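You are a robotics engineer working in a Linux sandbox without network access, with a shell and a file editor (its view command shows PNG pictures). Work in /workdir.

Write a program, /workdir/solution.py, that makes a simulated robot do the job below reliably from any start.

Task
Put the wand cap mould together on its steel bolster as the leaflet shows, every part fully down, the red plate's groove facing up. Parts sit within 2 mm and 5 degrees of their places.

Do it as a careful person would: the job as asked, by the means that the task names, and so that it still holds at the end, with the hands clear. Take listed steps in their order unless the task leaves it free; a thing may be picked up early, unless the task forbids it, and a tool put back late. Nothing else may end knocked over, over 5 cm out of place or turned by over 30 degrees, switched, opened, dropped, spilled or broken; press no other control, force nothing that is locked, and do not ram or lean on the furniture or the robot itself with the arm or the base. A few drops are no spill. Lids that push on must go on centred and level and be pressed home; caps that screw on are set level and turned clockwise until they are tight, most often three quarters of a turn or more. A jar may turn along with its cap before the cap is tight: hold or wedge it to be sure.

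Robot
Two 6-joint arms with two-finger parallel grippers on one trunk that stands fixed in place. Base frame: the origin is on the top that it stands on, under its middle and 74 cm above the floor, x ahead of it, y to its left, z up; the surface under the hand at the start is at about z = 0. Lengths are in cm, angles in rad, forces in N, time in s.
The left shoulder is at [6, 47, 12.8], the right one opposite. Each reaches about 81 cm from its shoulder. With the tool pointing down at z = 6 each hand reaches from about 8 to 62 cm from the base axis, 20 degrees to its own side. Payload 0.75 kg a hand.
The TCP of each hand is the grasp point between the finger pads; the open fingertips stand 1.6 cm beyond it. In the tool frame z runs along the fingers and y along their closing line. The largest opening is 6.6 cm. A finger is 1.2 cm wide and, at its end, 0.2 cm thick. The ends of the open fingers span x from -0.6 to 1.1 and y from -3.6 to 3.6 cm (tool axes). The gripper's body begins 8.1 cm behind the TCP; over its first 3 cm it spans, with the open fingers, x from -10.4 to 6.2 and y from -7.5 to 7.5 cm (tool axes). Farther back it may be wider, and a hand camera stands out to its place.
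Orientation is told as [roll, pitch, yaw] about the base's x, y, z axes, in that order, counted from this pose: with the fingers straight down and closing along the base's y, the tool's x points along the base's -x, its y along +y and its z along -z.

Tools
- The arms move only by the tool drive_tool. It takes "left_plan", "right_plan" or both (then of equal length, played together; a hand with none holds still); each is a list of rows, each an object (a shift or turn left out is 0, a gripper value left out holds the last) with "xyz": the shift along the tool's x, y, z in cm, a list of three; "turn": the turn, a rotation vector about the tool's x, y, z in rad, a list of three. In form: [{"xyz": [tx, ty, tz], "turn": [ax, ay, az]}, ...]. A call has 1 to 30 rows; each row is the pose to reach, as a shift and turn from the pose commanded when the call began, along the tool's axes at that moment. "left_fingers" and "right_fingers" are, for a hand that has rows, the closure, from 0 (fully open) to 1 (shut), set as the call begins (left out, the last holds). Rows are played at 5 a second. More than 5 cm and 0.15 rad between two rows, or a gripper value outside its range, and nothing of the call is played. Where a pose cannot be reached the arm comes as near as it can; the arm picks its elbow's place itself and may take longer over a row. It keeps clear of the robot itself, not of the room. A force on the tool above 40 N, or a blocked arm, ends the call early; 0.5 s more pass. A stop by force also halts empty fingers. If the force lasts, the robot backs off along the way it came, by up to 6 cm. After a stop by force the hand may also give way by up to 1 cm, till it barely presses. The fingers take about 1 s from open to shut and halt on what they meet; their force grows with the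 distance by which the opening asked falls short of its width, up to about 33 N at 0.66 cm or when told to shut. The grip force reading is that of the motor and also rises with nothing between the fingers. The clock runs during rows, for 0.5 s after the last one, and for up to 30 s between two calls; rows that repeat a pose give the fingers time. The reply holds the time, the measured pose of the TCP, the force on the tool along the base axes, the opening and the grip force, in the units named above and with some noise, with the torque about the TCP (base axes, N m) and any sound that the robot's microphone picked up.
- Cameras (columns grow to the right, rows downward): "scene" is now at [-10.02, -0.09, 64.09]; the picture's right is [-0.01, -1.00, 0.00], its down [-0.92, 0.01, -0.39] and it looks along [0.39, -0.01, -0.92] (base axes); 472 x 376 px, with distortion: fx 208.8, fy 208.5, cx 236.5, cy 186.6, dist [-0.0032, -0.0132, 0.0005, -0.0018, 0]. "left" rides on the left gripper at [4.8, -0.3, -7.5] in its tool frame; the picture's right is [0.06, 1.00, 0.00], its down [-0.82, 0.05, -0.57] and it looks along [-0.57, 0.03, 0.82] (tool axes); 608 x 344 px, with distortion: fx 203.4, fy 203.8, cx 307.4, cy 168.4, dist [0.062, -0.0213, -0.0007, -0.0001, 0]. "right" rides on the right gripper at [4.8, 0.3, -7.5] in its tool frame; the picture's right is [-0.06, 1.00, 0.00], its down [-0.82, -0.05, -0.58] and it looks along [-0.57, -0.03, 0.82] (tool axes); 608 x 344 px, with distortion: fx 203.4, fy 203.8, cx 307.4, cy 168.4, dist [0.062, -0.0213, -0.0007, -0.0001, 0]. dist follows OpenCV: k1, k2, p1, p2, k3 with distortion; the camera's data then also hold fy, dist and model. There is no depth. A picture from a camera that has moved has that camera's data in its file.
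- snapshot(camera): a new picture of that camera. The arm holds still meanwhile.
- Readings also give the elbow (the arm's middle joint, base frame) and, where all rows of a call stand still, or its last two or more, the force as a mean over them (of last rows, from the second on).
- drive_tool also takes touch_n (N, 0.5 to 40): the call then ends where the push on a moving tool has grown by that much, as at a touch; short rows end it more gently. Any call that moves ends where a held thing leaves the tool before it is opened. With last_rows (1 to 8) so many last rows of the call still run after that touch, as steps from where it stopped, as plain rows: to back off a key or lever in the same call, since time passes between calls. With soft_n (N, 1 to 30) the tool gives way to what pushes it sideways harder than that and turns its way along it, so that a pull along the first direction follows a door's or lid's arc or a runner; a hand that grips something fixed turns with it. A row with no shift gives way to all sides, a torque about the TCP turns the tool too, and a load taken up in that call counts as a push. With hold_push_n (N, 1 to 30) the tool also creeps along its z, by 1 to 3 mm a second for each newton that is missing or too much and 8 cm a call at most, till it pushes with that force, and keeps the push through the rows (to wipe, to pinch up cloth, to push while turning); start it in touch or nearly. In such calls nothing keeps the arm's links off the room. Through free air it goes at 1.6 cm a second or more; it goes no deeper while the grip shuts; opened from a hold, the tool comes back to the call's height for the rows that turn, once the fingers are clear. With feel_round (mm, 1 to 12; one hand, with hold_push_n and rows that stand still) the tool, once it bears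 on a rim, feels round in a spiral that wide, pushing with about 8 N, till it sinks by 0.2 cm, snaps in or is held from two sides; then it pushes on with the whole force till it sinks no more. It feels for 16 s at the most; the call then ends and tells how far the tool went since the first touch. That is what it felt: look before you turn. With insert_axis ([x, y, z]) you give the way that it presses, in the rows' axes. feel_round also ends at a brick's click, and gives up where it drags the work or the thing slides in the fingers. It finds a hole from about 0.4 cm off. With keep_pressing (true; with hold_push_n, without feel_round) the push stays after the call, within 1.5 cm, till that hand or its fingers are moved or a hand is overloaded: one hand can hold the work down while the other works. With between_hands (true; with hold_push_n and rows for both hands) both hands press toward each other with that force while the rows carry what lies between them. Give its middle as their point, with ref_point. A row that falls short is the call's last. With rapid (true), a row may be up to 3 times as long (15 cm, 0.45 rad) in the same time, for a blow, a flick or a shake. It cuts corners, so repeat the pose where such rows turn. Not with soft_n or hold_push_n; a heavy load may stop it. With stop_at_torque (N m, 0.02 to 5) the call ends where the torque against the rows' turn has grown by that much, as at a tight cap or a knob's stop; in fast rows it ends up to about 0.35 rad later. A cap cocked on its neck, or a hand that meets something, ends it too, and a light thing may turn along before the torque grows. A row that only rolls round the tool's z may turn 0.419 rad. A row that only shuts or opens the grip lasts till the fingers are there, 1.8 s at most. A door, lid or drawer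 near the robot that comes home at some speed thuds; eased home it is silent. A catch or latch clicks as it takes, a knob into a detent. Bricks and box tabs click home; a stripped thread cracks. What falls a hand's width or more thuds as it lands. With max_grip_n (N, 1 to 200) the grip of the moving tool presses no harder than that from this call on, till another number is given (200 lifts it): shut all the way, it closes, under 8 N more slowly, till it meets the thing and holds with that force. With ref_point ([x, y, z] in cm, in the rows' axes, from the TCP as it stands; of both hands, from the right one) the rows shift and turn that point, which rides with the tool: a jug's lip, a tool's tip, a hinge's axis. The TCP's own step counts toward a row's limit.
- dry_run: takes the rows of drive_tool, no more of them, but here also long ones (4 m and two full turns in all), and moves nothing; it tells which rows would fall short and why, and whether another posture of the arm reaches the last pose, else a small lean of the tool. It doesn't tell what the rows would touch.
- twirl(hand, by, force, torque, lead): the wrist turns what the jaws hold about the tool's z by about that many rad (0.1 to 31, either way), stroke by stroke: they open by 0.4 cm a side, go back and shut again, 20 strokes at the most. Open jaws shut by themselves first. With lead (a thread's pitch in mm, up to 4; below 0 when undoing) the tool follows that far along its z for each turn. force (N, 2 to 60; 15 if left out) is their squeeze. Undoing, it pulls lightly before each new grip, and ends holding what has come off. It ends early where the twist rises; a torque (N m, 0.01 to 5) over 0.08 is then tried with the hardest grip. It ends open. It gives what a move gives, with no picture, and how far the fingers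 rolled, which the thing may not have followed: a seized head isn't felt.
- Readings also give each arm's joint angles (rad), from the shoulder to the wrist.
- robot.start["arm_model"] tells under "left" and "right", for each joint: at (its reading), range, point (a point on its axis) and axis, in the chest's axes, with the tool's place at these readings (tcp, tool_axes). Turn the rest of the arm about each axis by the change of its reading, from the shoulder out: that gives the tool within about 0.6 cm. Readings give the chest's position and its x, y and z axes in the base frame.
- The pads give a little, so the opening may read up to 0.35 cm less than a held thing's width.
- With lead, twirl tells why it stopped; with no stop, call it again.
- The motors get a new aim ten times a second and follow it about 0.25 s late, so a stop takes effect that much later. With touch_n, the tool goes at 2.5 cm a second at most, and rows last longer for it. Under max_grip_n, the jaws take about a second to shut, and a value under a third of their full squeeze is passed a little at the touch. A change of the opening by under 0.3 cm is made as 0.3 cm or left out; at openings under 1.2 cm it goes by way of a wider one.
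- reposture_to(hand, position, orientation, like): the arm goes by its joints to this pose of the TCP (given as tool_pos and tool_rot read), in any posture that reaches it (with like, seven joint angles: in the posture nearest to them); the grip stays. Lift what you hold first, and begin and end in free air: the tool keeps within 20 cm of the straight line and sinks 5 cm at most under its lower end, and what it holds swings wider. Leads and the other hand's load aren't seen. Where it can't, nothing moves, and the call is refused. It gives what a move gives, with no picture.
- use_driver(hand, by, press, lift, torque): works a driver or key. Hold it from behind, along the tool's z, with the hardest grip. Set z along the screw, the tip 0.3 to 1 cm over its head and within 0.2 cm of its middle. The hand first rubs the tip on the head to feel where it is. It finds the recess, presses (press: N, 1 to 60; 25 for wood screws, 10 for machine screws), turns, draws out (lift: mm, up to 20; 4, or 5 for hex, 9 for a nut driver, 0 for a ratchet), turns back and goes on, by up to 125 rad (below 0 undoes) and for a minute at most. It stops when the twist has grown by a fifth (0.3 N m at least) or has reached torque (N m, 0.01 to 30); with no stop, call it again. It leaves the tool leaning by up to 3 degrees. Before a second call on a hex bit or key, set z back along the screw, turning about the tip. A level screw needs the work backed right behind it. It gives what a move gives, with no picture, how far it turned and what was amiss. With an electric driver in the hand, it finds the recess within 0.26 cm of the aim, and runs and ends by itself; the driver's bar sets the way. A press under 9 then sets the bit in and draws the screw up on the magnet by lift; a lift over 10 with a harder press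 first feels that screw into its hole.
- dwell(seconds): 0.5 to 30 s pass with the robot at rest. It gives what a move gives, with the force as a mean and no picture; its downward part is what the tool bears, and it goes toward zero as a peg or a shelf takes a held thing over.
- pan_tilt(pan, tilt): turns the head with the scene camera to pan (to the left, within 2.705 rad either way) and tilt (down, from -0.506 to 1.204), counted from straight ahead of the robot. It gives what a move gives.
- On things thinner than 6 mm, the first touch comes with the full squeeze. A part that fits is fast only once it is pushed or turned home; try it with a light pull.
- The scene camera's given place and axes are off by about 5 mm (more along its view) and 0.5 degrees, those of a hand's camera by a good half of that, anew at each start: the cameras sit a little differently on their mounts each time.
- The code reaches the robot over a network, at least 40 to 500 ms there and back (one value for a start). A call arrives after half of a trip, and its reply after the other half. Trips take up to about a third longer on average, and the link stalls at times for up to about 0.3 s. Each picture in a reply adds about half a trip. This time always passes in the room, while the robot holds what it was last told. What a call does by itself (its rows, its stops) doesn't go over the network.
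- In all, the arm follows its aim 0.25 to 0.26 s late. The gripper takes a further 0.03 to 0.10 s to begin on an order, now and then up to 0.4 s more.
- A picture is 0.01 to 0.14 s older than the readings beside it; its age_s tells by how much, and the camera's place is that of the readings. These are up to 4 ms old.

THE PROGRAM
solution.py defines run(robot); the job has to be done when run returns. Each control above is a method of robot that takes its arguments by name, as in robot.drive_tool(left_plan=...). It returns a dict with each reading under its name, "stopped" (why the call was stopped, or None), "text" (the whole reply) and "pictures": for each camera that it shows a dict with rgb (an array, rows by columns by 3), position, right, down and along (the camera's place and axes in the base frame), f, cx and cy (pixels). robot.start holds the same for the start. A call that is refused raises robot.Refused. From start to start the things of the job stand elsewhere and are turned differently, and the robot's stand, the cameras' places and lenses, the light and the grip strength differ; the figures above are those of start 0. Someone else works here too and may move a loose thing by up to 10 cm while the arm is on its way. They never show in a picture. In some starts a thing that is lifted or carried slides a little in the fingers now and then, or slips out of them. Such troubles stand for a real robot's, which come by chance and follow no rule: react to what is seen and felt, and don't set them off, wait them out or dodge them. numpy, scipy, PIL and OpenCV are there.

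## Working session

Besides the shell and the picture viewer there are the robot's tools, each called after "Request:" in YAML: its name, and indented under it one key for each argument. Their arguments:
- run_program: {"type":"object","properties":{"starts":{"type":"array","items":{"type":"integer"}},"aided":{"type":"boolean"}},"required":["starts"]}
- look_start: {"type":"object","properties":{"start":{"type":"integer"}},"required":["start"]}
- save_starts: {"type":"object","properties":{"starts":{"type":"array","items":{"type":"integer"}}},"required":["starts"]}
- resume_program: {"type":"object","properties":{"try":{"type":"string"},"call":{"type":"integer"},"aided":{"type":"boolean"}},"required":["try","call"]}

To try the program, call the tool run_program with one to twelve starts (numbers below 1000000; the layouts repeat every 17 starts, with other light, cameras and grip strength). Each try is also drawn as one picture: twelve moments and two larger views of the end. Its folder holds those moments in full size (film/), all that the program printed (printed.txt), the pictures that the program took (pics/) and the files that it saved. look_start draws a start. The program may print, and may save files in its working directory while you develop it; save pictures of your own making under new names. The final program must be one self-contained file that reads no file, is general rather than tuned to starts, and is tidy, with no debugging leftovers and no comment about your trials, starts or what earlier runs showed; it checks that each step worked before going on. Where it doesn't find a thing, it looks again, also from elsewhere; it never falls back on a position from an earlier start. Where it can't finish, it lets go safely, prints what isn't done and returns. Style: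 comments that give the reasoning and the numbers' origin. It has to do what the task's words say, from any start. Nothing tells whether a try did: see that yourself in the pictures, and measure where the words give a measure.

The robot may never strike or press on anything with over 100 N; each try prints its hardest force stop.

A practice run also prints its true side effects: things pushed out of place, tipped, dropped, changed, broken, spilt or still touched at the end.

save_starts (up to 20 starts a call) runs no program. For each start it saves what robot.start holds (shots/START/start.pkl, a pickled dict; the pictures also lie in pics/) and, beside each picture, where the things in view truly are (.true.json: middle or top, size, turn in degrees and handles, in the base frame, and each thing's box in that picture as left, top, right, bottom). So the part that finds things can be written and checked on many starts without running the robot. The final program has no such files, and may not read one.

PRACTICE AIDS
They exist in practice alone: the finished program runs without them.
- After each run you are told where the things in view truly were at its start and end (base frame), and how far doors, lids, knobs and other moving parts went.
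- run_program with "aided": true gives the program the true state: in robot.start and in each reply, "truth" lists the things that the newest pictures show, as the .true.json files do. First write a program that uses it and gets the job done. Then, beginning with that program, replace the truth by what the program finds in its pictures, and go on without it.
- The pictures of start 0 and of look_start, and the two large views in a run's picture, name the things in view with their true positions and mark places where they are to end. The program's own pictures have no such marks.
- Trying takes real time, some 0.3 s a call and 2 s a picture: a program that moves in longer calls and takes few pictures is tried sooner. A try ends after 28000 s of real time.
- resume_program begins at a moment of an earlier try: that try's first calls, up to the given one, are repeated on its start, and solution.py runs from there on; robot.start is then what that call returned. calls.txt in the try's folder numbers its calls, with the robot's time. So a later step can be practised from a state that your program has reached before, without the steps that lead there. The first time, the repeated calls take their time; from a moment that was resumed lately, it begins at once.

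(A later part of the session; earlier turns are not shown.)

```bash
cd /workdir && cat src/p6_find.py
```

```text
# ----------------------------------------------------------------------------------------------
# Finding things
# ----------------------------------------------------------------------------------------------

MAT = np.array(list(itertools.product(np.arange(0, 57, 2.0), np.arange(-56, 57, 2.0), [1.8])))
SIGHT = 36          # farther off than this, a part is under 12 pixels wide in a hand camera
# The leaflet leans back on a stand, facing the robot; its origin is the middle of its lower edge.
LEAFLET_LEAN = shift(z=0.8) @ turn('x', 59 * DEG) @ shift(y=14.85)
LEAFLET_STAND = Solid([(x, y, z) for x in (-21, 21) for y, z in ((0, 0), (19.2, 0), (19.2, 26.5), (11.6, 26.5))])


def nearness(point, radius):
    return np.exp(-0.5 * ((MAT[:, :2] - point[:2]) ** 2).sum(1) / radius ** 2)


def is_level(pose):
    return tilt_of(pose) < 1e-4


def loose_fit(shape, pose, play):
    """The stiffness for a part that rests about there, give or take play cm along the table."""
    about = inverse(pose) @ shift(*moved(pose, (0, 0, shape.height / 2)))
    if shape is RING or not shape.round:        # these may lean on something
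        return spread([play, play, 0.3, 0.06, 0.06, 0.05], about)
    return spread([play, play, 0.12, 0.006, 0.006, 0.15], about)


class Finder(Planner):
    def __init__(self, robot):
        super().__init__(robot)
        self.robot = robot
        self.calibration = Calibration(self.arms)
        self.bolster, self.overview = None, None
        self.last_seen = None       # where a part was before it went missing

    def slabs(self):
        held = [arm.held for arm in self.arms]
        return [thing for thing in self.things if not thing.shape.round and thing not in held]

    def missing(self):
        return [shape for shape in KIT if sum(thing.shape is shape for thing in self.things) < KIT[shape]]

    def lose(self, thing):
        self.things.remove(thing)
        self.calibration.forget(thing)
        self.last_seen = thing.middle()

    def survey(self):
        for arm in self.arms:
            arm.anchor()
        self.scan_table([LEAFLET, RACK, BOLSTER, RED, GOLD, BLUE, SILVER, BOARD], [0.8])
        self.bolster = next((thing for thing in self.things if thing.shape is BOLSTER), None)
        if self.bolster is None or not self.screens:
            raise Trouble('the bolster and the leaflet were not both found')
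        for arm in self.arms[::-1]:
            self.calibrate(arm)
        self.find_missing()

    # The big things

    def scan_table(self, shapes, heights):
        """Finds big things with the scene camera, to about 2 cm; plates at about these heights.
        What it does not find, it looks for again with the head turned."""
        self.park()
        for pan in (0, 0.4, -0.4):
            if not shapes:
                break
            self.robot.pan_tilt(pan=pan, tilt=1.166)
            picture = self.robot.snapshot(camera='scene')['pictures']['scene']
            note('scene')
            self.overview = View(picture, camera_pose(picture))
            shapes = [shape for shape in shapes if not self.scan_for(self.overview, shape, heights)]

    def scan_for(self, view, shape, heights):
        likeness = view.likeness(shape.tone)
        # What is known is not looked at again; the board shows only between the plates on it.
        known = [body for thing in self.slabs() if thing.shape is not BOARD for body in thing.bodies()]
        likeness[view.silhouette(known + self.screens)] = 0.5 * (shape is BOARD)
        attitudes = [LEAFLET_LEAN] if shape is LEAFLET else [shift(z=z) for z in (heights if shape.mass else [0])]
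        yaws = np.arange(-120, -59, 2) if shape is LEAFLET else np.arange(-180, 180 if shape is RACK else 0, 3)
        score, pose = max((scan(view, shape, likeness, attitude, yaws * DEG) for attitude in attitudes), key=lambda found: found[0])
        note('scan', shape.name, score, pose)
        if score < 0.8:         # true matches score from 0.95 to 1.6
            return False
        pose = fit([view], shape, pose, spread([1, 1, 0.01, 0.001, 0.001, 0.05]), (), (2, 1.5, 1.5)).pose
        if shape is LEAFLET:
            self.screens = [(LEAFLET_STAND, pose @ inverse(LEAFLET_LEAN))]
        else:
            self.things.append(Thing(shape, lying_at(*pose[:2, 3], pose[2, 3] * bool(shape.mass), yaw_of(pose)), sure=False))
        return True

    def sight(self, arm):
        """Takes a picture, measures the slabs in it, and calibrates the arm by those that lie level."""
        view = arm.look()
        for thing in sorted(self.slabs(), key=lambda t: t is not self.bolster):
            shape, others, count = thing.shape, self.bodies(thing), self.calibration.count(arm)
            stands_firm = shape in (BOLSTER, RACK) or thing.sure and is_level(thing.pose) and shape is not BOARD
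            if not stands_firm and (count < 4 or thing.sure) or length((view.pose - thing.pose)[:3, 3]) > SIGHT:
                continue
            if len(view.edges(shape, thing.pose, others)) < 0.4 * len(shape.outline):
                continue
            # The first sighting may be 45 px off, by 6 degrees and 1 cm of the readings.
            rough = count < 3 or not thing.sure
            leans = (0,) if stands_firm else (-7, 0, 7)
            variants = [lying_at(0, 0, z, yaw * DEG) @ turn('y', lean * DEG)
                        for z in (-1, 0, 1) for yaw in (-4, 0, 4) for lean in leans] if rough else [np.eye(4)]
            found = search(view, shape, thing.pose, spread([2, 2, 2, 0.1, 0.1, 0.1]), others, 45 if count < 2 else 22 if rough else 14, variants)
            note('fit', 'cal', shape.name, found.pose, found.support, step_of(inverse(thing.pose) @ found.pose))
            if found.support > (0.7 if shape is BOARD else 0.85) and found.count > 70:
                thing.sure = True
                if stands_firm:
                    self.calibration.add(arm, view, thing, found)
                    self.calibration.solve()
                    view = arm.view_of(view.picture)
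                else:
                    thing.pose = self.settled(found.pose)
        for thing in self.slabs():
            for x, y in view.pixels(moved(thing.pose, view.edges(thing.shape, thing.pose, self.bodies(thing))[:, :3])):
                cv2.circle(view.explained, (round(x), round(y)), 2, 1, -1)
        return view

    @staticmethod
    def settled(pose):
        """A slab that seems to lie about level on the mat or on the board's rails does so exactly."""
        for z in (0, RAIL_TOP):
            if tilt_of(pose) < 2.5 * DEG and abs(pose[2, 3] - z) < 0.5:
                return lying_at(*pose[:2, 3], z, yaw_of(pose))
        return pose

    def calibrate(self, arm):
        """Seven views of the bolster, in postures as different as the job will need."""
        for (x, y, z), yaw, lean in [((-3, -3, 16), 0, -10), ((0, 0, 14), -45, -25), ((0, 0, 13), -80, -25), ((0, -5, 12), -75, -18),
                                     ((-5, -4, 14), 30, 0), ((-3, -10, 14), 80, 0), ((-9, -8, 15), 0, 5)]:
            tool = tool_at(self.bolster.pose[0, 3] + x, self.bolster.pose[1, 3] + y * arm.mirror, z, yaw * arm.mirror * DEG, lean * DEG)
            q = arm.angles_for(tool)
            if leeway(q) > 0.03 and self.room(arm, q, OPEN) > 3:
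                self.travel(arm, tool)
                self.sight(arm)
        if self.calibration.count(arm) < 4:
            raise Trouble(f'the {arm.side} camera does not make out the bolster')

    # The small parts

    def sweep(self, worth):
        """Yields views of the mat.  worth tells for each point of MAT how much a look at it is
        worth; it fades with each view that shows the point, so a second look comes from elsewhere."""
        stands, shown, bodies = [], [], self.bodies() + self.screens + ROBOT
        for arm, x, y, yaw in itertools.product(self.arms, (12, 21, 30, 39, 48), range(-54, 4, 8), (-90, -45, 0, 45, 90, 135)):
            tool = tool_at(x, y * arm.mirror, 17, yaw * arm.mirror * DEG, -22 * DEG)
            q = arm.angles_for(tool)
            if leeway(q) > 0.05 and q[2] > 0.8 and self.room(arm, q, OPEN) > 3:
                view = arm.preview(q)
                near = np.linalg.norm(MAT - view.pose[:3, 3], axis=1) < SIGHT - 3
                corners = MAT[near, None] + np.array([(-1, -1, 0), (1, -1, 4), (1, 1, 0), (-1, 1, 4)])
                near[near] = view.visible(corners.reshape(-1, 3), ()).reshape(-1, 4).all(1)
                near[near] = view.visible(MAT[near] + (0, 0, 1.5), bodies) if near.any() else False
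                stands.append((arm, tool))
                shown.append(near)
        shown = np.array(shown, float)
        while (gains := shown @ worth).max() > 3:
            ways = np.array([length((arm.tool() - tool)[:3, 3]) + 10 * length((arm.tool() - tool)[:3, 0]) for arm, tool in stands])
            busy = np.array([any(self.in_the_way(other) for other in self.arms if other is not arm) for arm, tool in stands])
            best = np.argmax(gains / (40 + ways + 120 * busy))
            arm, tool = stands[best]
            seen, shown[best] = shown[best] > 0, 0
            try:
                self.travel(arm, tool)
            except NoWay:
                continue
            worth[seen] *= 0.12
            yield self.sight(arm)

    def floor(self, shape, foot, upright):
        """The height on which a part stands whose lowest point is over foot."""
        top = 0.0
        for thing in self.slabs():
            x, y, _ = moved(inverse(thing.pose), foot)
            if thing.shape is RACK and upright and shape.radius < 1.1 and any(math.hypot(x - u, y - v) < 1.6 for u, v in POCKETS):
                return POCKET_FLOOR
            for solid in thing.shape.solids:
                if solid.distance(np.array([x, y, solid.middle[2]])) < 0:
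                    top = max(top, moved(thing.pose, (x, y, solid.corners[:, 2].max()))[2])
        return top

    def resting(self, view, pixel, shape, attitude, foot):
        """The pose of a part that rests in this attitude with its middle at the pixel."""
        middle, floor = moved(attitude, (0, 0, shape.height / 2))[2], RAIL_TOP
        for _ in range(2):
            floor = self.floor(shape, view.ground(pixel, floor + middle)[0] + foot, is_level(attitude))
        return shift(*view.ground(pixel, floor + middle)[0, :2], floor) @ attitude

    def guesses(self, view):
        """The missing parts that the view may show: at each knot of edges that has a part's tone,
        the best pose for each way in which the part can rest."""
        knots = view.knots()
        points = view.ground(knots, 1.5)
        known = view.silhouette([body for thing in self.things if thing.shape.round for body in thing.bodies()] + self.screens + ROBOT)
        knots = knots[(np.linalg.norm(points - view.pose[:3, 3], axis=1) < SIGHT) & ~known[knots[:, 1], knots[:, 0]]
                      & (np.abs(points[:, :2] - (28, 0)) < (34, 60)).all(1)]
        found = []
        for shape in (shape for shape in self.missing() if shape.round):
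            like = cv2.dilate(cv2.blur(view.likeness(shape.tone), (3, 3)), np.ones((21, 21)))
            for knot, attitudes in itertools.product(knots[like[knots[:, 1], knots[:, 0]] > 0.25], shape.rests):
                best = 0.24, None, None
                place = self.resting(view, knot, shape, *attitudes[0]) @ inverse(attitudes[0][0])
                for attitude in attitudes:
                    edges = view.edges(shape, place @ attitude[0], ())[::2]
                    if len(edges) > 12:
                        score, offset = view.best_shift(*view.trace(edges, place @ attitude[0]), 14)
                        best = max(best, (score, attitude, offset), key=lambda option: option[0])
                if best[1] is not None:
                    pose = self.resting(view, knot + best[2], shape, *best[1])
                    found.append((shape, search(view, shape, pose, loose_fit(shape, pose, 1), (), 3).pose))
        return found

    def merit(self, shape, pose, views, *but):
        """How well the views show such a part there, and the widest angle between those that have
        it in sight.  A true part gets about 1; holes, hoses and their plugs stay under 0.7."""
        racks = [thing for thing in self.things if thing.shape is RACK]     # its pockets show what stands in them
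        others, total, ways = self.bodies(*but, *racks) + self.screens + ROBOT, np.zeros((2, 4)), []
        for view in views:
            if length((view.pose - pose)[:3, 3]) < SIGHT + 2:
                share = view.agreement(shape, pose, others)
                total += share
                if share[1].sum() > 15:
                    ways.append(unit((view.pose - pose)[:3, 3]))
        parallax = math.acos(min([a @ b for a, b in itertools.combinations(ways, 2)] + [1]))
        return (total[0] / (total[1] + 4)).mean() / shape.plain, parallax

    def choose(self, guesses, album, worth, least_parallax):
        """Takes the best guesses that views from different sides bear out, asks for another view
        where one is lacking, and returns the guesses that are worth keeping."""
        rated = [(*self.merit(shape, pose, album), shape, pose) for shape, pose in guesses if shape in self.missing()]
        kept, claimed = [], []
        # Of rivals for one place the best one rules, and standing is likelier than lying.
        for merit, parallax, shape, pose in sorted(rated, key=lambda guess: 0.15 * math.sin(tilt_of(guess[3])) - guess[0]):
            thing, axis = Thing(shape, pose), moved(pose, np.outer((0.2, 0.5, 0.8), (0, 0, shape.height)))
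            known = [body for other in self.things if other.shape.round for body in other.bodies()]
            if merit < 0.55 or shape not in self.missing() or clearance(axis, known) < 0.3:
                continue
            note('guess', shape.name, pose, merit, parallax)
            kept.append((shape, pose))
            if merit > 0.7 and clearance(axis, claimed) > 0.3:
                claimed += thing.bodies()
                if parallax < least_parallax:
                    np.maximum(worth, 8 * nearness(thing.middle(), 1.5), out=worth)
                elif merit > 0.78:
                    self.things.append(thing)
        return kept

    def find_missing(self):
        """Sweeps the mat with the hand cameras till every part of the kit is known and measured,
        beginning where one went missing."""
        worth = np.ones(len(MAT)) + (0 if self.last_seen is None else 30 * nearness(self.last_seen, 7))
        plates = [shape for shape in self.missing() if not shape.round]
        if plates:
            self.scan_table(plates, [0.8, 3.5, 6.5])
        album, guesses = [], []
        for view in self.sweep(worth):
            album = album[-24:] + [view]
            guesses = self.choose(guesses + self.guesses(view), album, worth, 25 * DEG)
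            doubtful = [thing for thing in self.things if thing.shape in KIT and not thing.sure]
            if not doubtful and not any(shape.round for shape in self.missing()):
                return
            for thing in doubtful:
                np.maximum(worth, 0.5 * nearness(thing.middle(), 5), out=worth)
        self.choose(guesses, album, worth, 0)

    def free_spots(self, thing):
        """Places on the bare mat with room all round, in easy reach and near the thing."""
        bodies, spots = self.bodies(thing) + self.screens + ROBOT, []
        bare = cv2.erode(self.overview.likeness((0, 0, 0)), np.ones((11, 11)))       # free of hoses too
        for x, y in itertools.product(np.arange(13, 42, 2.0), np.arange(-48, 49, 2.0)):
            points = moved(shift(x, y), thing.shape.skin[::3])
            room = clearance(points, bodies)
            if room > 2 and self.overview.sample(bare, self.overview.pixels(points * (1, 1, 0))[None]).min() > 0.2:
                spots.append((0.03 * length(thing.pose[:2, 3] - (x, y)) - room + 0.1 * max(0, 19 - x), x, y))
        chosen = []
        for cost, x, y in sorted(spots):
            if all(math.hypot(x - u, y - v) > 5 for u, v in chosen):
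                chosen.append((x, y))
        return chosen[:8]

    # Close looks

    def relocate(self, arm, thing):
        """Finds the thing again from close by; someone may have moved it meanwhile."""
        view, shape, poses = arm.look(), thing.shape, [thing.pose]
        variants = [np.eye(4)] if shape is not RING else [
            turn(axis, angle * DEG) for axis, angle in (('x', 0), ('x', -8), ('x', 8), ('y', -8), ('y', 8))]
        # From afar its two ends may have been mixed up.
        if abs(thing.pose[2, 2]) < 0.5 or shape is SPRUE:
            other_way = turn('z' if abs(thing.pose[2, 2]) < 0.5 else 'x', math.pi)
            poses.append(shift(*thing.middle()) @ other_way @ shift(*-thing.middle()) @ thing.pose)
        fits, others = [], self.bodies(thing)
        for pose in poses:
            stiffness = loose_fit(shape, pose, 0.6)
            first = search(view, shape, pose, stiffness, others, 14, variants)
            # A highlight and a shadow beside it can pass for the outline, so fits from all round compete.
            fits.append(max([first] + [fit([view], shape, pose, stiffness, others, start=shift(x, y) @ first.pose)
                                       for x, y in ((0.5, 0), (0, 0.5), (-0.5, 0), (0, -0.5))], key=lambda f: f.support))
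        found = fits[-1] if fits[-1].support > fits[0].support + 0.15 else fits[0]
        merit = self.merit(shape, found.pose, [view], thing)[0] if shape.round else found.support
        note('fit', 'pre', shape.name, found.pose, found.support, step_of(inverse(thing.pose) @ found.pose), merit)
        if merit < 0.55:        # from so near, a part scores over 0.7 and an empty place under 0.3
            self.lose(thing)
            raise Trouble(f'the {shape.name} is not where it was')
        self.calibration.forget(thing)
        thing.pose = found.pose
        return view

    def see_grip(self, arm, view):
        """How the held thing sits in the fingers.  It seldom slides or swings there, so that is
        believed only if the picture matches it much better."""
        shape = arm.held.shape
        if not arm.holds():
            raise Trouble(f'the {shape.name} has slipped out of the fingers')
        pinch, expected, others = inverse(arm.grip) @ shift(*PINCH), arm.tool() @ arm.grip, self.bodies()
        found = search(view, shape, expected, spread([0.15, 0.04, 0.15, 0.01, 0.06 if shape is RING else 0.02, 0.01], pinch), others, 5)
        if found.support < 0.7:
            swings = [pinch @ shift(z=z) @ turn('y', angle * DEG) @ inverse(pinch) for angle in range(-24, 25, 6) for z in (-0.5, 0, 0.5)]
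            slid = search(view, shape, expected, spread([0.5, 0.04, 0.5, 0.01, 0.25, 0.01], pinch), others, 12, swings)
            note('fit', 'slid', shape.name, slid.pose, slid.support, step_of(inverse(expected @ pinch) @ slid.pose @ pinch))
            found = slid if slid.support > max(0.6, found.support + 0.2) else found
        note('fit', 'grip', shape.name, found.pose, found.support, step_of(inverse(expected @ pinch) @ found.pose @ pinch))
        return inverse(arm.tool()) @ found.pose
```

```bash
cd /workdir && cat src/p5_plan.py; cat dev/rec.py dev/an40.py dev/odd.py; ls runs | tail -8
```

```text
# ----------------------------------------------------------------------------------------------
# Planning: what stands in the way, how to get somewhere, where to look from, how to grip
# ----------------------------------------------------------------------------------------------

TABLE = (block((-60, 120), (-120, 120), (-5, 0)), np.eye(4))
# The trunk with its foot, and round each shoulder the room that the robot's guard keeps free.
ROBOT = [(drum([(6, 0), (6, 2), (3.5, 3), (3.5, 60)]), np.eye(4))] + [
    (drum([(10.5, 0), (10.5, 17)]), shift(6, y)) for y in (-47, 47)]
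FOREARM_SKIN = np.vstack([circle(0, 0, -z, 3.2, 8)[:, :3] for z in np.arange(-3, 16, 2.0)])
HOVER = 4.5         # the open hand takes its last look this far above its grip


def opening_for(shape):
    return min(OPEN, shape.width + 1.4)


def hand_hold(shape, around, lean, deeper=0.0):
    """The tool's pose in the frame of the shape that it grips."""
    return tool_at(0, 0, shape.hold, around, lean) @ shift(*-PINCH) @ shift(z=deeper)


class Planner:
    def __init__(self, robot):
        self.arms = [Arm(robot, 'right'), Arm(robot, 'left')]
        self.things = []
        self.screens = []       # bodies that stand in the way but are never fitted

    def bodies(self, *but):
        held = [arm.held for arm in self.arms]
        return [body for thing in self.things if thing not in but and thing not in held for body in thing.bodies()]

    def hand_points(self, arm, q, opening, grip=None, shape=None):
        frames = arm.foot() @ arm.chain(arm.true_angles(q, arm.load))
        skin = [PALM_SKIN, finger_skin(opening)] + ([] if grip is None else [moved(grip, shape.skin)])
        return np.vstack([moved(frames[-1], np.vstack(skin)), moved(frames[3], FOREARM_SKIN)])

    def room(self, arm, q, opening, *but):
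        """The empty hand's clearance at these joint angles."""
        return clearance(self.hand_points(arm, q, opening), self.bodies(*but) + self.screens + ROBOT + [TABLE])

    # Travelling

    def routes(self, arm, goal):
        """Joint paths to the goal that keep clear of things, the lowest and shortest first:
        straight up, across, and straight down."""
        bodies = self.bodies() + self.screens + [TABLE]

        def points(q):
            return self.hand_points(arm, q, arm.opening, arm.grip, arm.held and arm.held.shape)

        def raised(q, height):
            rise = max(0.0, height - points(q)[:, 2].min())
            above = arm.angles_for(shift(z=rise) @ arm.tool(q))
            return above if leeway(above) > 0 else q - (0, rise / 50, 0, 0, 0, 0)

        def leg(a, b):
            count = max(np.abs(b - a).max() / 0.09, length((arm.tool(a) - arm.tool(b))[:3, 3]) / 2.5)
            shares = (1 - np.cos(np.linspace(0, math.pi, int(1.3 * count) + 3)[1:])) / 2
            return [a + (b - a) * share for share in shares] if count > 0.05 else []

        def clear(path, room):
            return all(clearance(P, bodies) > room and clearance(P, ROBOT) > -0.5 for P in map(points, path[::2]))

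        end = arm.angles_for(goal)
        leaving, arriving = (min(1.8, 0.7 * clearance(points(q), bodies) - 0.1) for q in (arm.q, end))
        if length((arm.tool() - goal)[:3, 3]) < 9 and np.abs(end - arm.q).max() < 0.7:
            if clear(leg(arm.q, end), min(leaving, arriving)):
                yield leg(arm.q, end) + [end]
        # A loose part that has not been seen stands 4.5 cm high at most, so crossings stay above that.
        for height, inward in (6.5, 0), (10, 0), (10, 0.5), (14, 0), (14, 1), (20, 1):
            a, b = raised(arm.q, height), raised(end, height)
            middle = raised((a + b) / 2 + inward * np.array([0, -0.35, 0.5, 0, -0.15, 0]), height)
            across = leg(a, b) if length(middle - (a + b) / 2) < 0.02 else leg(a, middle) + leg(middle, b)
            if leeway(middle) > -0.01 and clear(across, 1.8) and clear(leg(arm.q, a), leaving) and clear(leg(b, end), arriving):
                yield leg(arm.q, a) + across + leg(b, end) + [end]

    def in_the_way(self, arm):
        return length((arm.tool() - self.rest(arm))[:3, 3]) > 6

    def travel(self, arm, goal):
        for other in self.arms:
            if other is not arm and self.in_the_way(other):
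                self.drive(other, self.rest(other))
        self.drive(arm, goal)

    def park(self):
        for arm in self.arms:
            if self.in_the_way(arm):
                self.drive(arm, self.rest(arm))

    def drive(self, arm, goal):
        for path in itertools.islice(self.routes(arm, goal), 3):
            if arm.can_follow(path):
                return arm.follow(path)
        raise NoWay(f'no clear way for the {arm.side} arm')

    @staticmethod
    def rest(arm):
        """Where an arm waits, out of the other's way and of the scene camera's view of the table."""
        return tool_at(24, -56 * arm.mirror, 22, -0.4 * arm.mirror)

    # Looking

    def vantage(self, arm, point, distance, slant, bearing, around):
        """A tool pose from which the camera sees the point, that far off and about that far from
        straight above, and much of the points around it.  bearing is the wanted way to the camera."""
        options = []
        # The fingers cover the sides of the picture's lower half.
        rays = unit(np.array([(0, -0.1, 1), (0, -0.42, 1), (-0.55, -0.4, 1), (0.55, -0.4, 1)])) @ arm.mount[:3, :3].T
        for yaw, lean, ray in itertools.product(np.arange(-180, 180, 20) * DEG, np.array([-30, -18, -5, 10, 25]) * DEG, rays):
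            tool = tool_at(0, 0, 0, yaw, lean)
            way = tool[:3, :3] @ ray
            tool[:3, 3] = point - distance * way - tool[:3, :3] @ arm.mount[:3, 3]
            q = arm.angles_for(tool)
            if leeway(q) > 0.03:
                cost = 6 * abs(math.acos(-way[2]) - slant) + 1.5 * unit(way[:2]) @ bearing + 2 * max(0, 0.9 - q[2])
                options.append((cost + 0.4 * np.abs(q - arm.q).max() - 5 * arm.preview(q).visible(around, ()).mean(), tool, q))
        for cost, tool, q in sorted(options, key=lambda option: option[0]):
            points = self.hand_points(arm, q, arm.opening)
            if points[:, 2].min() > 5.5 and clearance(points, self.bodies() + self.screens + ROBOT) > 1.6:
                return tool
        raise NoWay(f'the {arm.side} hand has no place to look from')

    # Gripping

    def reach_cost(self, arm, thing, tool, opening, rise, margin=0.15):
        """What speaks against bringing the hand straight down to this pose; None if it cannot be.
        Plans are made with more margin than is asked when they are carried out."""
        low, high = arm.angles_for(tool), arm.angles_for(shift(z=rise) @ tool)
        if min(leeway(low), leeway(high)) < 0.2 * margin - 0.02 or abs(low[5] - high[5]) > 1:
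            return None
        if self.room(arm, low, opening, thing) < margin - 0.07:
            return None
        # The fingertips end just above what the thing rests on; what counts is the room beside them.
        room = min(self.room(arm, low + (high - low) * up / rise, opening, thing) for up in (0.8, 0.5 * rise, rise))
        if room < margin:
            return None
        return (3 * max(0, 0.9 - room) + 2 * max(0, 1.15 - min(low[2], high[2]))
                + 2 * max(0, 0.2 - min(leeway(low), leeway(high))) + 0.05 * abs(low[5]))

    def picks(self, arm, thing, lean):
        """The cheapest way to grip the thing at this lean to its axis, as (cost, hand_hold)."""
        shape, found = thing.shape, []
        level = math.atan2(thing.pose[2, 1], thing.pose[2, 0])      # turned so, the fingers close level
        for around in level + np.arange(0, 360, 15) * DEG if shape.round else (0, math.pi):
            for deeper in (0, -0.2, -0.4, -0.55):
                hold = hand_hold(shape, around, lean, deeper)
                tool = thing.pose @ hold
                if tool[2, 2] > -0.58 or abs(tool[2, 1]) > (0.4 if shape is RING else 0.13):
                    break
                cost = self.reach_cost(arm, thing, tool, opening_for(shape), HOVER)
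                if cost is not None:
                    found.append((cost - 2 * deeper + 3 * abs(tool[2, 1]), hold))
                    break
                if leeway(arm.angles_for(tool)) < 0.01:
                    break
        return min(found, key=lambda option: option[0], default=None)

    def puts(self, arm, thing, grip, goal, rise, margin=0.15):
        """The cheapest of the goal's equal turns about its axis, as (cost, pose)."""
        shape, found = thing.shape, []
        turns = np.arange(0, 360, 15) * DEG if shape.round else (0, math.pi)
        for pose in (goal @ turn('z', angle) for angle in turns):
            tool = pose @ inverse(grip)
            if tool[2, 2] < -0.58 and abs(tool[2, 1]) < 0.2:
                # A part may be let go a little above its place, where the fingers would touch down first.
                lift = max(0.0, goal[2, 3] + shape.sunk + 0.2 - moved(tool, FINGER_TIP[:2])[:, 2].min())
                cost = self.reach_cost(arm, thing, shift(z=lift) @ tool, min(OPEN, shape.width + 0.9), max(rise - lift, 2), margin)
                if cost is not None:
                    found.append((cost, pose))
        return min(found, key=lambda option: option[0], default=None)

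    def transfer(self, thing, goal, rise):
        """The best (arm, hand_hold) that takes the thing from where it is to the goal, or None."""
        found = []
        upright = tilt_of(thing.pose) < 50 * DEG and tilt_of(goal) < 50 * DEG
        # From -12 degrees the camera sees a held part from nearly above, and still sees its lower
        # end.  The flat ring shows how it is tilted only to a slanting look.
        best = 8 if thing.shape is RING else -12
        leans = sorted((-44, -35, -27, -20, -12, -4, 8, 16, 26, 36, 45), key=lambda lean: abs(lean - best)) if upright else range(-175, 180, 5)
        for arm, lean in itertools.product(self.arms, np.array(leans) * DEG):
            cost = 1.5 * abs(lean - best * DEG) * upright + 0.01 * length((thing.pose - arm.shoulder)[:2, 3])
            if found and cost > min(option[0] for option in found):
                continue
            pick = self.picks(arm, thing, lean)
            put = pick and self.puts(arm, thing, inverse(pick[1]), goal, rise)
            if put:
                found.append((cost + pick[0] + put[0], arm, pick[1]))
        return min(found, key=lambda option: option[0])[1:] if found else None


# ---- development harness (not part of the final program) ----
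import pickle as _pk, time as _tm, traceback as _tb
class _Rec:
    def __init__(s, r):
        s._r = r; s.start = r.start; s.Refused = r.Refused; s.log = [('start', None, r.start)]
    def __getattr__(s, k):
        f = getattr(s._r, k)
        def g(**a):
            try:
                out = f(**a)
            except s.Refused as e:
                s.log.append((k, a, {'refused': str(e)})); raise
            s.log.append((k, a, out)); return out
        return g
_notes = []
_rec = None
def note(*a):
    _notes.append((len(_rec.log) - 1 if _rec else -1,) + a)
_run = run
def run(robot):
    global _rec
    _rec = _Rec(robot); t = _tm.time()
    try:
        _run(_rec)
    except Exception:
        print(_tb.format_exc()[-900:])
    finally:
        _pk.dump((_rec.log, _notes), open('log.pkl', 'wb')); print('real %.0f s, cpu %.0f s' % (_tm.time() - t, _tm.process_time()))
exec(open('/workdir/dev/lib.py').read())
cnt=0
for run in sys.argv[2:]:
    log,notes=load(run); V=views(log,notes)
    offs=[k for k,n in enumerate(notes) if n[1]=='offset']
    for a,b in zip(offs,offs[1:]):
        seg=notes[a:b]; sl=[n for n in seg if n[1]=='slide']
        if not sl: continue
        m=[n for n in notes[:a] if n[1]=='fit' and n[2]=='mould'][-1]; R=m[4][:2,:2].T
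        pre=[n for n in seg if n[1]=='fit' and n[2]=='pre'][-1]; g=[n for n in seg if n[1]=='fit' and n[2]=='grip'][-1]
        c=lambda v:'%3d,%3d'%tuple(np.round(100*np.array(v)))
        moved_true=notes[b][3][:2]-notes[a][3][:2]; bel=-R@sl[-1][2]-notes[a][3][:2]
        print(run[-2:],notes[a][2][:3],V[g[0]].side[0],'off',c(notes[a][3][:2]),'gripmove',c(R@(g[4]-pre[4])[:2,3]),'endmiss',c(R@sl[-1][2]),'lead',c(R@sl[-1][3]),'dz %.2f'%sl[-1][4],'-> off',c(notes[b][3][:2]))
        if cnt<int(sys.argv[1]): cnt+=1; print('      ',' | '.join(c(R@n[2])+' z%d'%(100*n[4]) for n in sl))
# prints what was unusual in runs
exec(open('/workdir/dev/lib.py').read())
def f6(x): return str(np.r_[x[:3].round(2),(x[3:]/DEG).round(1)])
for run in sys.argv[1:]:
  for d in sorted(glob.glob(f'/workdir/runs/{run}*')):
    if not os.path.exists(d+'/log.pkl'): continue
    log,notes=load(d); print('==',os.path.basename(d),len(log)); prev=None; seatn=0
    for k,n in enumerate(notes):
        if n[1]=='trouble': print(n[0],'TROUBLE',n[2][:110])
        if n[1]=='fit':
            kind,name,pose,sup,step=n[2:7]
            if kind=='grip' and (sup<0.55 or np.abs(step[3:]).max()>2.5*DEG or np.abs(step[:3]).max()>0.25): print(n[0],'grip',name,'%.2f'%sup,f6(step))
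            if kind=='mould' and (sup<0.65 or np.abs(step[:3]).max()>0.25 or np.abs(step[3:]).max()>0.8*DEG): print(n[0],'mould','%.2f'%sup,f6(step),n[7])
            if kind=='pre' and (n[7]<0.68 or length(step[:3])>0.9): print(n[0],'pre',name,'%.2f merit %.2f'%(sup,n[7]),f6(step))
            if kind=='seat' and name!='guide bush' and (sup<0.6 or np.abs(step[2])>0.3 or np.abs(step[3:5]).max()>3.5*DEG or length(step[:2])>0.25): print(n[0],'seat',name,'%.2f'%sup,f6(step),'%.2f'%n[7])
            if kind=='seat' and name=='guide bush' and (n[7][0]<0.25 or n[7][1]>0.6*n[7][0]): print(n[0],'seat bush',n[7].round(2))
        if n[1]=='lowered' and (n[3]>n[4]+0.25 or tilt_of(n[6])>3*DEG): print(n[0],'lowered',n[2],'h %.2f end %.2f tilt %.0f'%(n[3],n[4],tilt_of(n[6])/DEG),n[6][:3,3].round(2))
        if n[1]=='pressed' and (n[2]!='guide bush' or abs(n[3])>0.35): print(n[0],'pressed',n[2],'%.2f'%n[3])
        if n[1]=='reached' and (length(n[2][:2])>0.12 or abs(n[2][2])>0.2): print(n[0],'reached',n[2].round(2))
        if n[1]=='offset': print(n[0],'offset',n[2],*[np.round(x,2) for x in n[3:]])
    F=[(i,np.linalg.norm(r[h+'_ft_force'])) for i,(k,a,r) in enumerate(log) for h in('left','right') if h+'_ft_force' in r]
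    print('  max force %d: %.0f'%max(F,key=lambda x:x[1]),' views in survey',sum(n[1]=='look' and n[0]<[m[0] for m in notes if m[1]=='plan'][0] for n in notes) if any(m[1]=='plan' for m in notes) else '-')
019_start40
019_start42
019_start43
019_start45
019_start47
019_start48
019_start49
019_start50
```

```bash
cd /workdir && cat src/p2_vision.py
```

```text
# ----------------------------------------------------------------------------------------------
# Fitting shapes to the edges in a picture
# ----------------------------------------------------------------------------------------------

BORDER = 60         # the widest search, in pixels


def edge_directions(image):
    gx, gy = cv2.Sobel(image, -1, 1, 0) / 8, cv2.Sobel(image, -1, 0, 1) / 8
    field = np.dstack([(gx * gx - gy * gy).sum(2), 2 * (gx * gy).sum(2)])
    return field / (np.linalg.norm(field, axis=2, keepdims=True) + 0.03 ** 2)


def doubled(normals):
    """Directions as doubled angles, so that an edge counts the same whichever side is lighter."""
    return np.stack([normals[..., 0] ** 2 - normals[..., 1] ** 2, 2 * normals.prod(-1)], -1).astype(np.float32)


def camera_pose(picture):
    axes = np.c_[picture['right'], picture['down'], picture['along']]
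    return frame(Rotation.from_matrix(axes).as_matrix(), picture['position'])


class View:
    """A picture with its camera, and the fingers that stand in it."""

    def __init__(self, picture, pose, fingers=()):
        self.picture, self.rgb, self.pose, self.fingers = picture, picture['rgb'], pose, list(fingers)
        self.size = np.array(self.rgb.shape[1::-1])
        self.focus = np.array([picture['f'], picture.get('fy', picture['f'])])
        self.centre = np.array([picture['cx'], picture['cy']])
        self.lens = np.array(picture.get('dist', np.zeros(5)), float)
        self.explained = np.zeros(self.rgb.shape[:2], np.float32)       # 1 along the edges of known things

    @cached_property
    def log(self):
        """In logarithms an edge is as strong in the shade as in the light; the 25 keeps grain down."""
        return cv2.GaussianBlur(np.log(self.rgb.astype(np.float32) + 25), (0, 0), 0.7)

    @cached_property
    def directions(self):
        """Per pixel, the direction of the edge there as a doubled angle, weighted by its clarity."""
        return edge_directions(self.log)

    @cached_property
    def soft_directions(self):
        return np.pad(cv2.GaussianBlur(self.directions, (0, 0), 1.3), ((BORDER, BORDER), (BORDER, BORDER), (0, 0)))

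    @cached_property
    def tones(self):
        """The tone of each pixel.  The mat is told by its green."""
        L = np.log(cv2.GaussianBlur(self.rgb.astype(np.float32), (0, 0), 0.7) + 5)
        tones = np.dstack([L.mean(2), L[..., 0] - L[..., 1], L[..., 2] - L[..., 1]])
        green = (tones[..., 0] > 3.5) & (tones[..., 1] < -0.25) & (np.abs(tones[..., 2] + 0.22) < 0.2)
        return tones - (np.median(tones[green], axis=0) if green.mean() > 0.01 else np.float32([4.7, -0.46, -0.17]))

    def shift_by(self, T):
        self.pose, self.fingers = T @ self.pose, [(solid, T @ pose) for solid, pose in self.fingers]

    def likeness(self, tone):
        """How like the tone each pixel is, from 0 to 1.  Strong colours scatter more."""
        scatter = np.float32([0.4] + [0.08 + 0.2 * math.hypot(tone[1] - 0.44, tone[2] - 0.14)] * 2)
        return np.exp(-0.5 * (((self.tones - np.float32(tone)) / scatter) ** 2).sum(2))

    def silhouette(self, bodies):
        mask = np.zeros(self.rgb.shape[:2], np.uint8)
        for solid, pose in bodies:
            corners = moved(pose, solid.corners)
            if moved(inverse(self.pose), corners)[:, 2].min() > 1:
                cv2.fillConvexPoly(mask, cv2.convexHull(self.pixels(corners).round().astype(np.int32)), 1)
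        return mask > 0

    def pixels(self, points):
        P = moved(inverse(self.pose), points)
        depth = np.maximum(P[..., 2], 1e-3)
        x, y = P[..., 0] / depth, P[..., 1] / depth
        k1, k2, p1, p2, k3 = self.lens
        r = np.minimum(x * x + y * y, 3.3)      # beyond the picture's corners the polynomial folds back
        return np.stack([x * k + 2 * p1 * x * y + p2 * (r + 2 * x * x),
                         y * k + 2 * p2 * x * y + p1 * (r + 2 * y * y)], -1) * self.focus + self.centre

    def ground(self, pixels, height):
        """The points at the given height that the pixels show."""
        flat = ((np.array(pixels, float) - self.centre) / self.focus).reshape(-1, 1, 2)
        flat = cv2.undistortPoints(flat, np.eye(3), self.lens).reshape(-1, 2)
        rays = np.c_[flat, np.ones(len(flat))] @ self.pose[:3, :3].T
        return self.pose[:3, 3] + rays * ((height - self.pose[2, 3]) / np.minimum(rays[:, 2:], -1e-3))

    def inside(self, pixels):
        return ((pixels > 3) & (pixels < self.size - 4)).all(-1)

    def sample(self, image, pixels):
        grid = pixels.reshape(-1, pixels.shape[-2], 2).astype(np.float32)
        values = cv2.remap(image, grid, None, cv2.INTER_LINEAR, borderMode=cv2.BORDER_REPLICATE)
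        return values.reshape(pixels.shape[:-1] + image.shape[2:])

    def visible(self, points, others, own=()):
        """Which points are in the picture and hidden neither by their own thing nor by another."""
        seen, eye = self.inside(self.pixels(points)), self.pose[:3, 3]
        middle = points.mean(0)
        way, wide = middle - eye, np.linalg.norm(points - middle, axis=1).max()
        for bodies, margin in ((own, -0.03), (others, 0.08), (self.fingers, 0.12)):
            for solid, pose in bodies:
                centre = moved(pose, solid.middle) - eye
                if seen.any() and length(centre - way * min(1, max(0, centre @ way / (way @ way)))) < solid.radius + wide + 0.2:
                    back = inverse(pose)
                    seen[seen] = ~solid.hides(moved(back, eye), moved(back, points[seen]), margin)
        return seen

    def edges(self, shape, pose, others):
        """The shape's edge points that this view can see, in the shape's own frame."""
        found = []
        for part, place, own in shape.parts:
            edges = part.edges(moved(inverse(pose @ place), self.pose[:3, 3]))
            edges = np.c_[moved(place, edges[:, :3]), edges[:, 3:] @ place[:3, :3].T]
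            own = [(solid, pose @ where) for solid, where in own]
            found.append(edges[self.visible(moved(pose, edges[:, :3]), others, own)])
        return np.vstack(found)

    def trace(self, edges, pose, offsets=0):
        """Where edge points fall in the picture, and the unit normals of the edges there."""
        at = self.pixels(moved(pose, edges[:, :3]) + offsets)
        along = unit(self.pixels(moved(pose, edges[:, :3] + 0.01 * edges[:, 3:]) + offsets) - at)
        return at, along[..., ::-1] * (1, -1)

    def nearest_edges(self, at, normals, reach):
        """Along each normal: how far the likeliest edge is, and how clear it is (0 to 1)."""
        steps = np.arange(-reach - 1, reach + 1.01, 0.5)
        points = at[:, None] + steps[:, None] * normals[:, None]
        along = normals[:, None, ::-1] * (1, -1)
        profile = sum(self.sample(self.log, points + k * along) for k in (-1, 0, 1)) / 3
        slope = np.linalg.norm(profile[:, 2:] - profile[:, :-2], axis=2)
        peak = (slope[:, 1:-1] >= slope[:, :-2]) & (slope[:, 1:-1] > slope[:, 2:])
        merit = peak * np.sqrt(slope[:, 1:-1]) * np.exp(-0.85 * (steps[2:-2] / reach) ** 2)
        best, rows = merit.argmax(1), np.arange(len(at))
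        a, b, c = (slope[rows, best + k] for k in range(3))
        distance = steps[best + 2] + 0.25 * (a - c) / np.minimum(a - 2 * b + c, -1e-6)
        return distance, np.clip(b / 0.08, 0, 1) * peak.any(1)

    def best_shift(self, at, normals, reach):
        """The shift of the picture, up to reach pixels, at which most edge points find an edge."""
        total, n = 0, 2 * reach + 1
        for (x, y), direction in zip(np.round(at).astype(int) + BORDER - reach, doubled(normals)):
            total = total + self.soft_directions[y:y + n, x:x + n] @ direction
        y, x = np.unravel_index(total.argmax(), total.shape)
        return total.max() / (len(at) + 20), np.array([x, y]) - reach

    def knots(self):
        """Pixels round which edges run in all directions, as they do round a small part."""
        field = self.directions * (1 - cv2.dilate(self.silhouette(self.fingers).astype(np.uint8), np.ones((9, 9))))[..., None]
        mixed = cv2.GaussianBlur(np.linalg.norm(field, axis=2), (0, 0), 6) - np.linalg.norm(cv2.GaussianBlur(field, (0, 0), 6), axis=2)
        return np.argwhere((mixed == cv2.dilate(mixed, np.ones((17, 17)))) & (mixed > 0.33))[:, ::-1]

    def agreement(self, shape, pose, others):
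        """How well the picture's edges run along those of a turned part: weighted sums, and their
        weights, for its two ends and two sides.  Rims within its outline are faint and count less."""
        edges = self.edges(shape, pose, others)
        if len(edges) < 25:
            return np.zeros((2, 4))
        eye = moved(inverse(pose), self.pose[:3, 3])
        within = np.any([solid.hides(eye, 2 * edges[:, :3] - eye, -0.07) for solid in shape.solids], axis=0)
        at, normals = self.trace(edges, pose)
        foot, top = self.pixels(moved(pose, [(0, 0, 0), (0, 0, shape.height)]))
        outward = normals * np.sign(((at - (foot + top) / 2) * normals).sum(1, keepdims=True))
        quarters = np.round((np.arctan2(*outward.T) - math.atan2(*(top - foot))) / (math.pi / 2)).astype(int) % 4
        at = at[None] + self.best_shift(at, normals, 4)[1]
        weights = np.where(within, 0.3, 1) * (1 - self.sample(self.explained, at)[0])
        agree = (self.sample(self.directions, at)[0] * doubled(normals)).sum(1)
        return np.array([np.bincount(quarters, weights * agree, 4), np.bincount(quarters, weights, 4)])


class Fit:
    """A pose found in pictures.  support is the share of the visible edge points that lie on an
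    edge; information is the inverse covariance that the pictures alone give the pose."""

    def __init__(self, pose, support=0.0, count=0, information=np.zeros((6, 6))):
        self.pose, self.support, self.count, self.information = pose, support, count, information


# Edge points scatter by 0.3 px, but neighbours share their errors: each is counted as 1 px.
def pull(targets, pose, expected, stiffness, tolerance):
    """Moves the pose till its edge points lie on their targets, tied to the expected pose."""
    for _ in range(3):
        information, force = np.zeros((6, 6)), np.zeros(6)
        for view, points, goals, normals, weights in targets:
            at = view.pixels(moved(pose, points))
            misses = ((goals - at) * normals).sum(1)
            nudged = view.pixels(moved(pose, points + 1e-3 * np.eye(3)[:, None]))
            slopes = ((nudged - at) * normals).sum(2).T / 1e-3
            J = np.c_[slopes, np.cross(points, slopes)]
            w = weights / (1 + (misses / tolerance) ** 2)
            information += J.T @ (J * w[:, None])
            force += J.T @ (w * misses)
        force += stiffness @ step_of(inverse(pose) @ expected)
        pose = pose @ motion(np.linalg.solve(information + stiffness, force))
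    return pose, information


def spread(deviations, about=np.eye(4)):
    """The stiffness that ties a pose to its expectation, from the standard deviations of its
    shifts along, and turns about, the axes of a frame within the shape."""
    back = about[:3, :3].T
    lever = np.block([[back, back @ np.cross(np.eye(3), about[:3, 3]).T], [np.zeros((3, 3)), back]])
    return lever.T @ np.diag(np.array(deviations, float) ** -2) @ lever


def fit(views, shape, expected, stiffness, others=(), reaches=(4, 3, 2, 1.5), start=None):
    """Fits the shape to the edges within reach of where it is expected."""
    pose = expected if start is None else start
    result = Fit(pose)
    for k, reach in enumerate(reaches):
        if k < 3:
            seen = [(view, view.edges(shape, pose, others)) for view in views]
            seen = [(view, edges) for view, edges in seen if len(edges) >= 8]
        if not seen:
            return Fit(expected)
        targets = []
        for view, edges in seen:
            at, normals = view.trace(edges, pose)
            distance, clarity = view.nearest_edges(at, normals, reach)
            targets.append((view, edges[:, :3], at + distance[:, None] * normals, normals, clarity))
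        pose, information = pull(targets, pose, expected, stiffness, reach / 3)
        hits = np.concatenate([clarity * (np.abs(((goals - view.pixels(moved(pose, points))) * normals).sum(1)) < 0.8)
                               for view, points, goals, normals, clarity in targets])
        result = Fit(pose, hits.mean(), len(hits), information)
    return result


def search(view, shape, expected, stiffness, others, reach, variants=(np.eye(4),)):
    """Like fit, for a shape that may be up to reach pixels from where it is expected."""
    best = None
    for variant in variants:
        pose = expected @ variant
        edges = view.edges(shape, pose, others)
        if len(edges) >= 8:
            at, normals = view.trace(edges, pose)
            score, offset = view.best_shift(at, normals, reach)
            if best is None or score > best[0]:
                best = score, pose, (view, edges[:, :3], at + offset, normals, np.ones(len(at)))
    if best is None:
        return Fit(expected)
    start = pull([best[2]], best[1], expected, stiffness, 1e3)[0]
    return fit([view], shape, expected, stiffness, others, (6, 4, 3, 2, 1.5) if reach > 20 else (4, 3, 2, 1.5), start)


def scan(view, shape, likeness, attitude, yaws):
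    """The place and yaw, anywhere on the table, at which a slab best matches in colour and edges."""
    places = np.array(list(itertools.product(np.arange(2, 66, 0.5), np.arange(-58, 58, 0.5), [0])))

    def colour(points, places):
        return view.sample(likeness, view.pixels(points + places[:, None])).mean(1)

    near = cv2.dilate(cv2.blur(likeness, (3, 3)), np.ones((13, 13), np.uint8))
    middles = view.sample(near, view.pixels(moved(attitude, (0, 0, shape.height)) + places[:, None]))[:, 0]
    places = places[middles >= 0.5 * middles.max()]
    best = 0.0, np.eye(4)
    for pose in (turn('z', yaw) @ attitude for yaw in yaws):
        colours = colour(moved(pose, shape.face), places) - 0.7 * colour(moved(pose, shape.outer), places)
        few = np.argsort(-colours)[:150]
        at, normals = view.trace(shape.outline[::len(shape.outline) // 90], pose, places[few, None])
        scores = colours[few] + (view.sample(view.soft_directions, at + BORDER) * doubled(normals)).sum(2).mean(1)
        best = max(best, (scores.max(), shift(*places[few[scores.argmax()]]) @ pose), key=lambda option: option[0])
    return best
```

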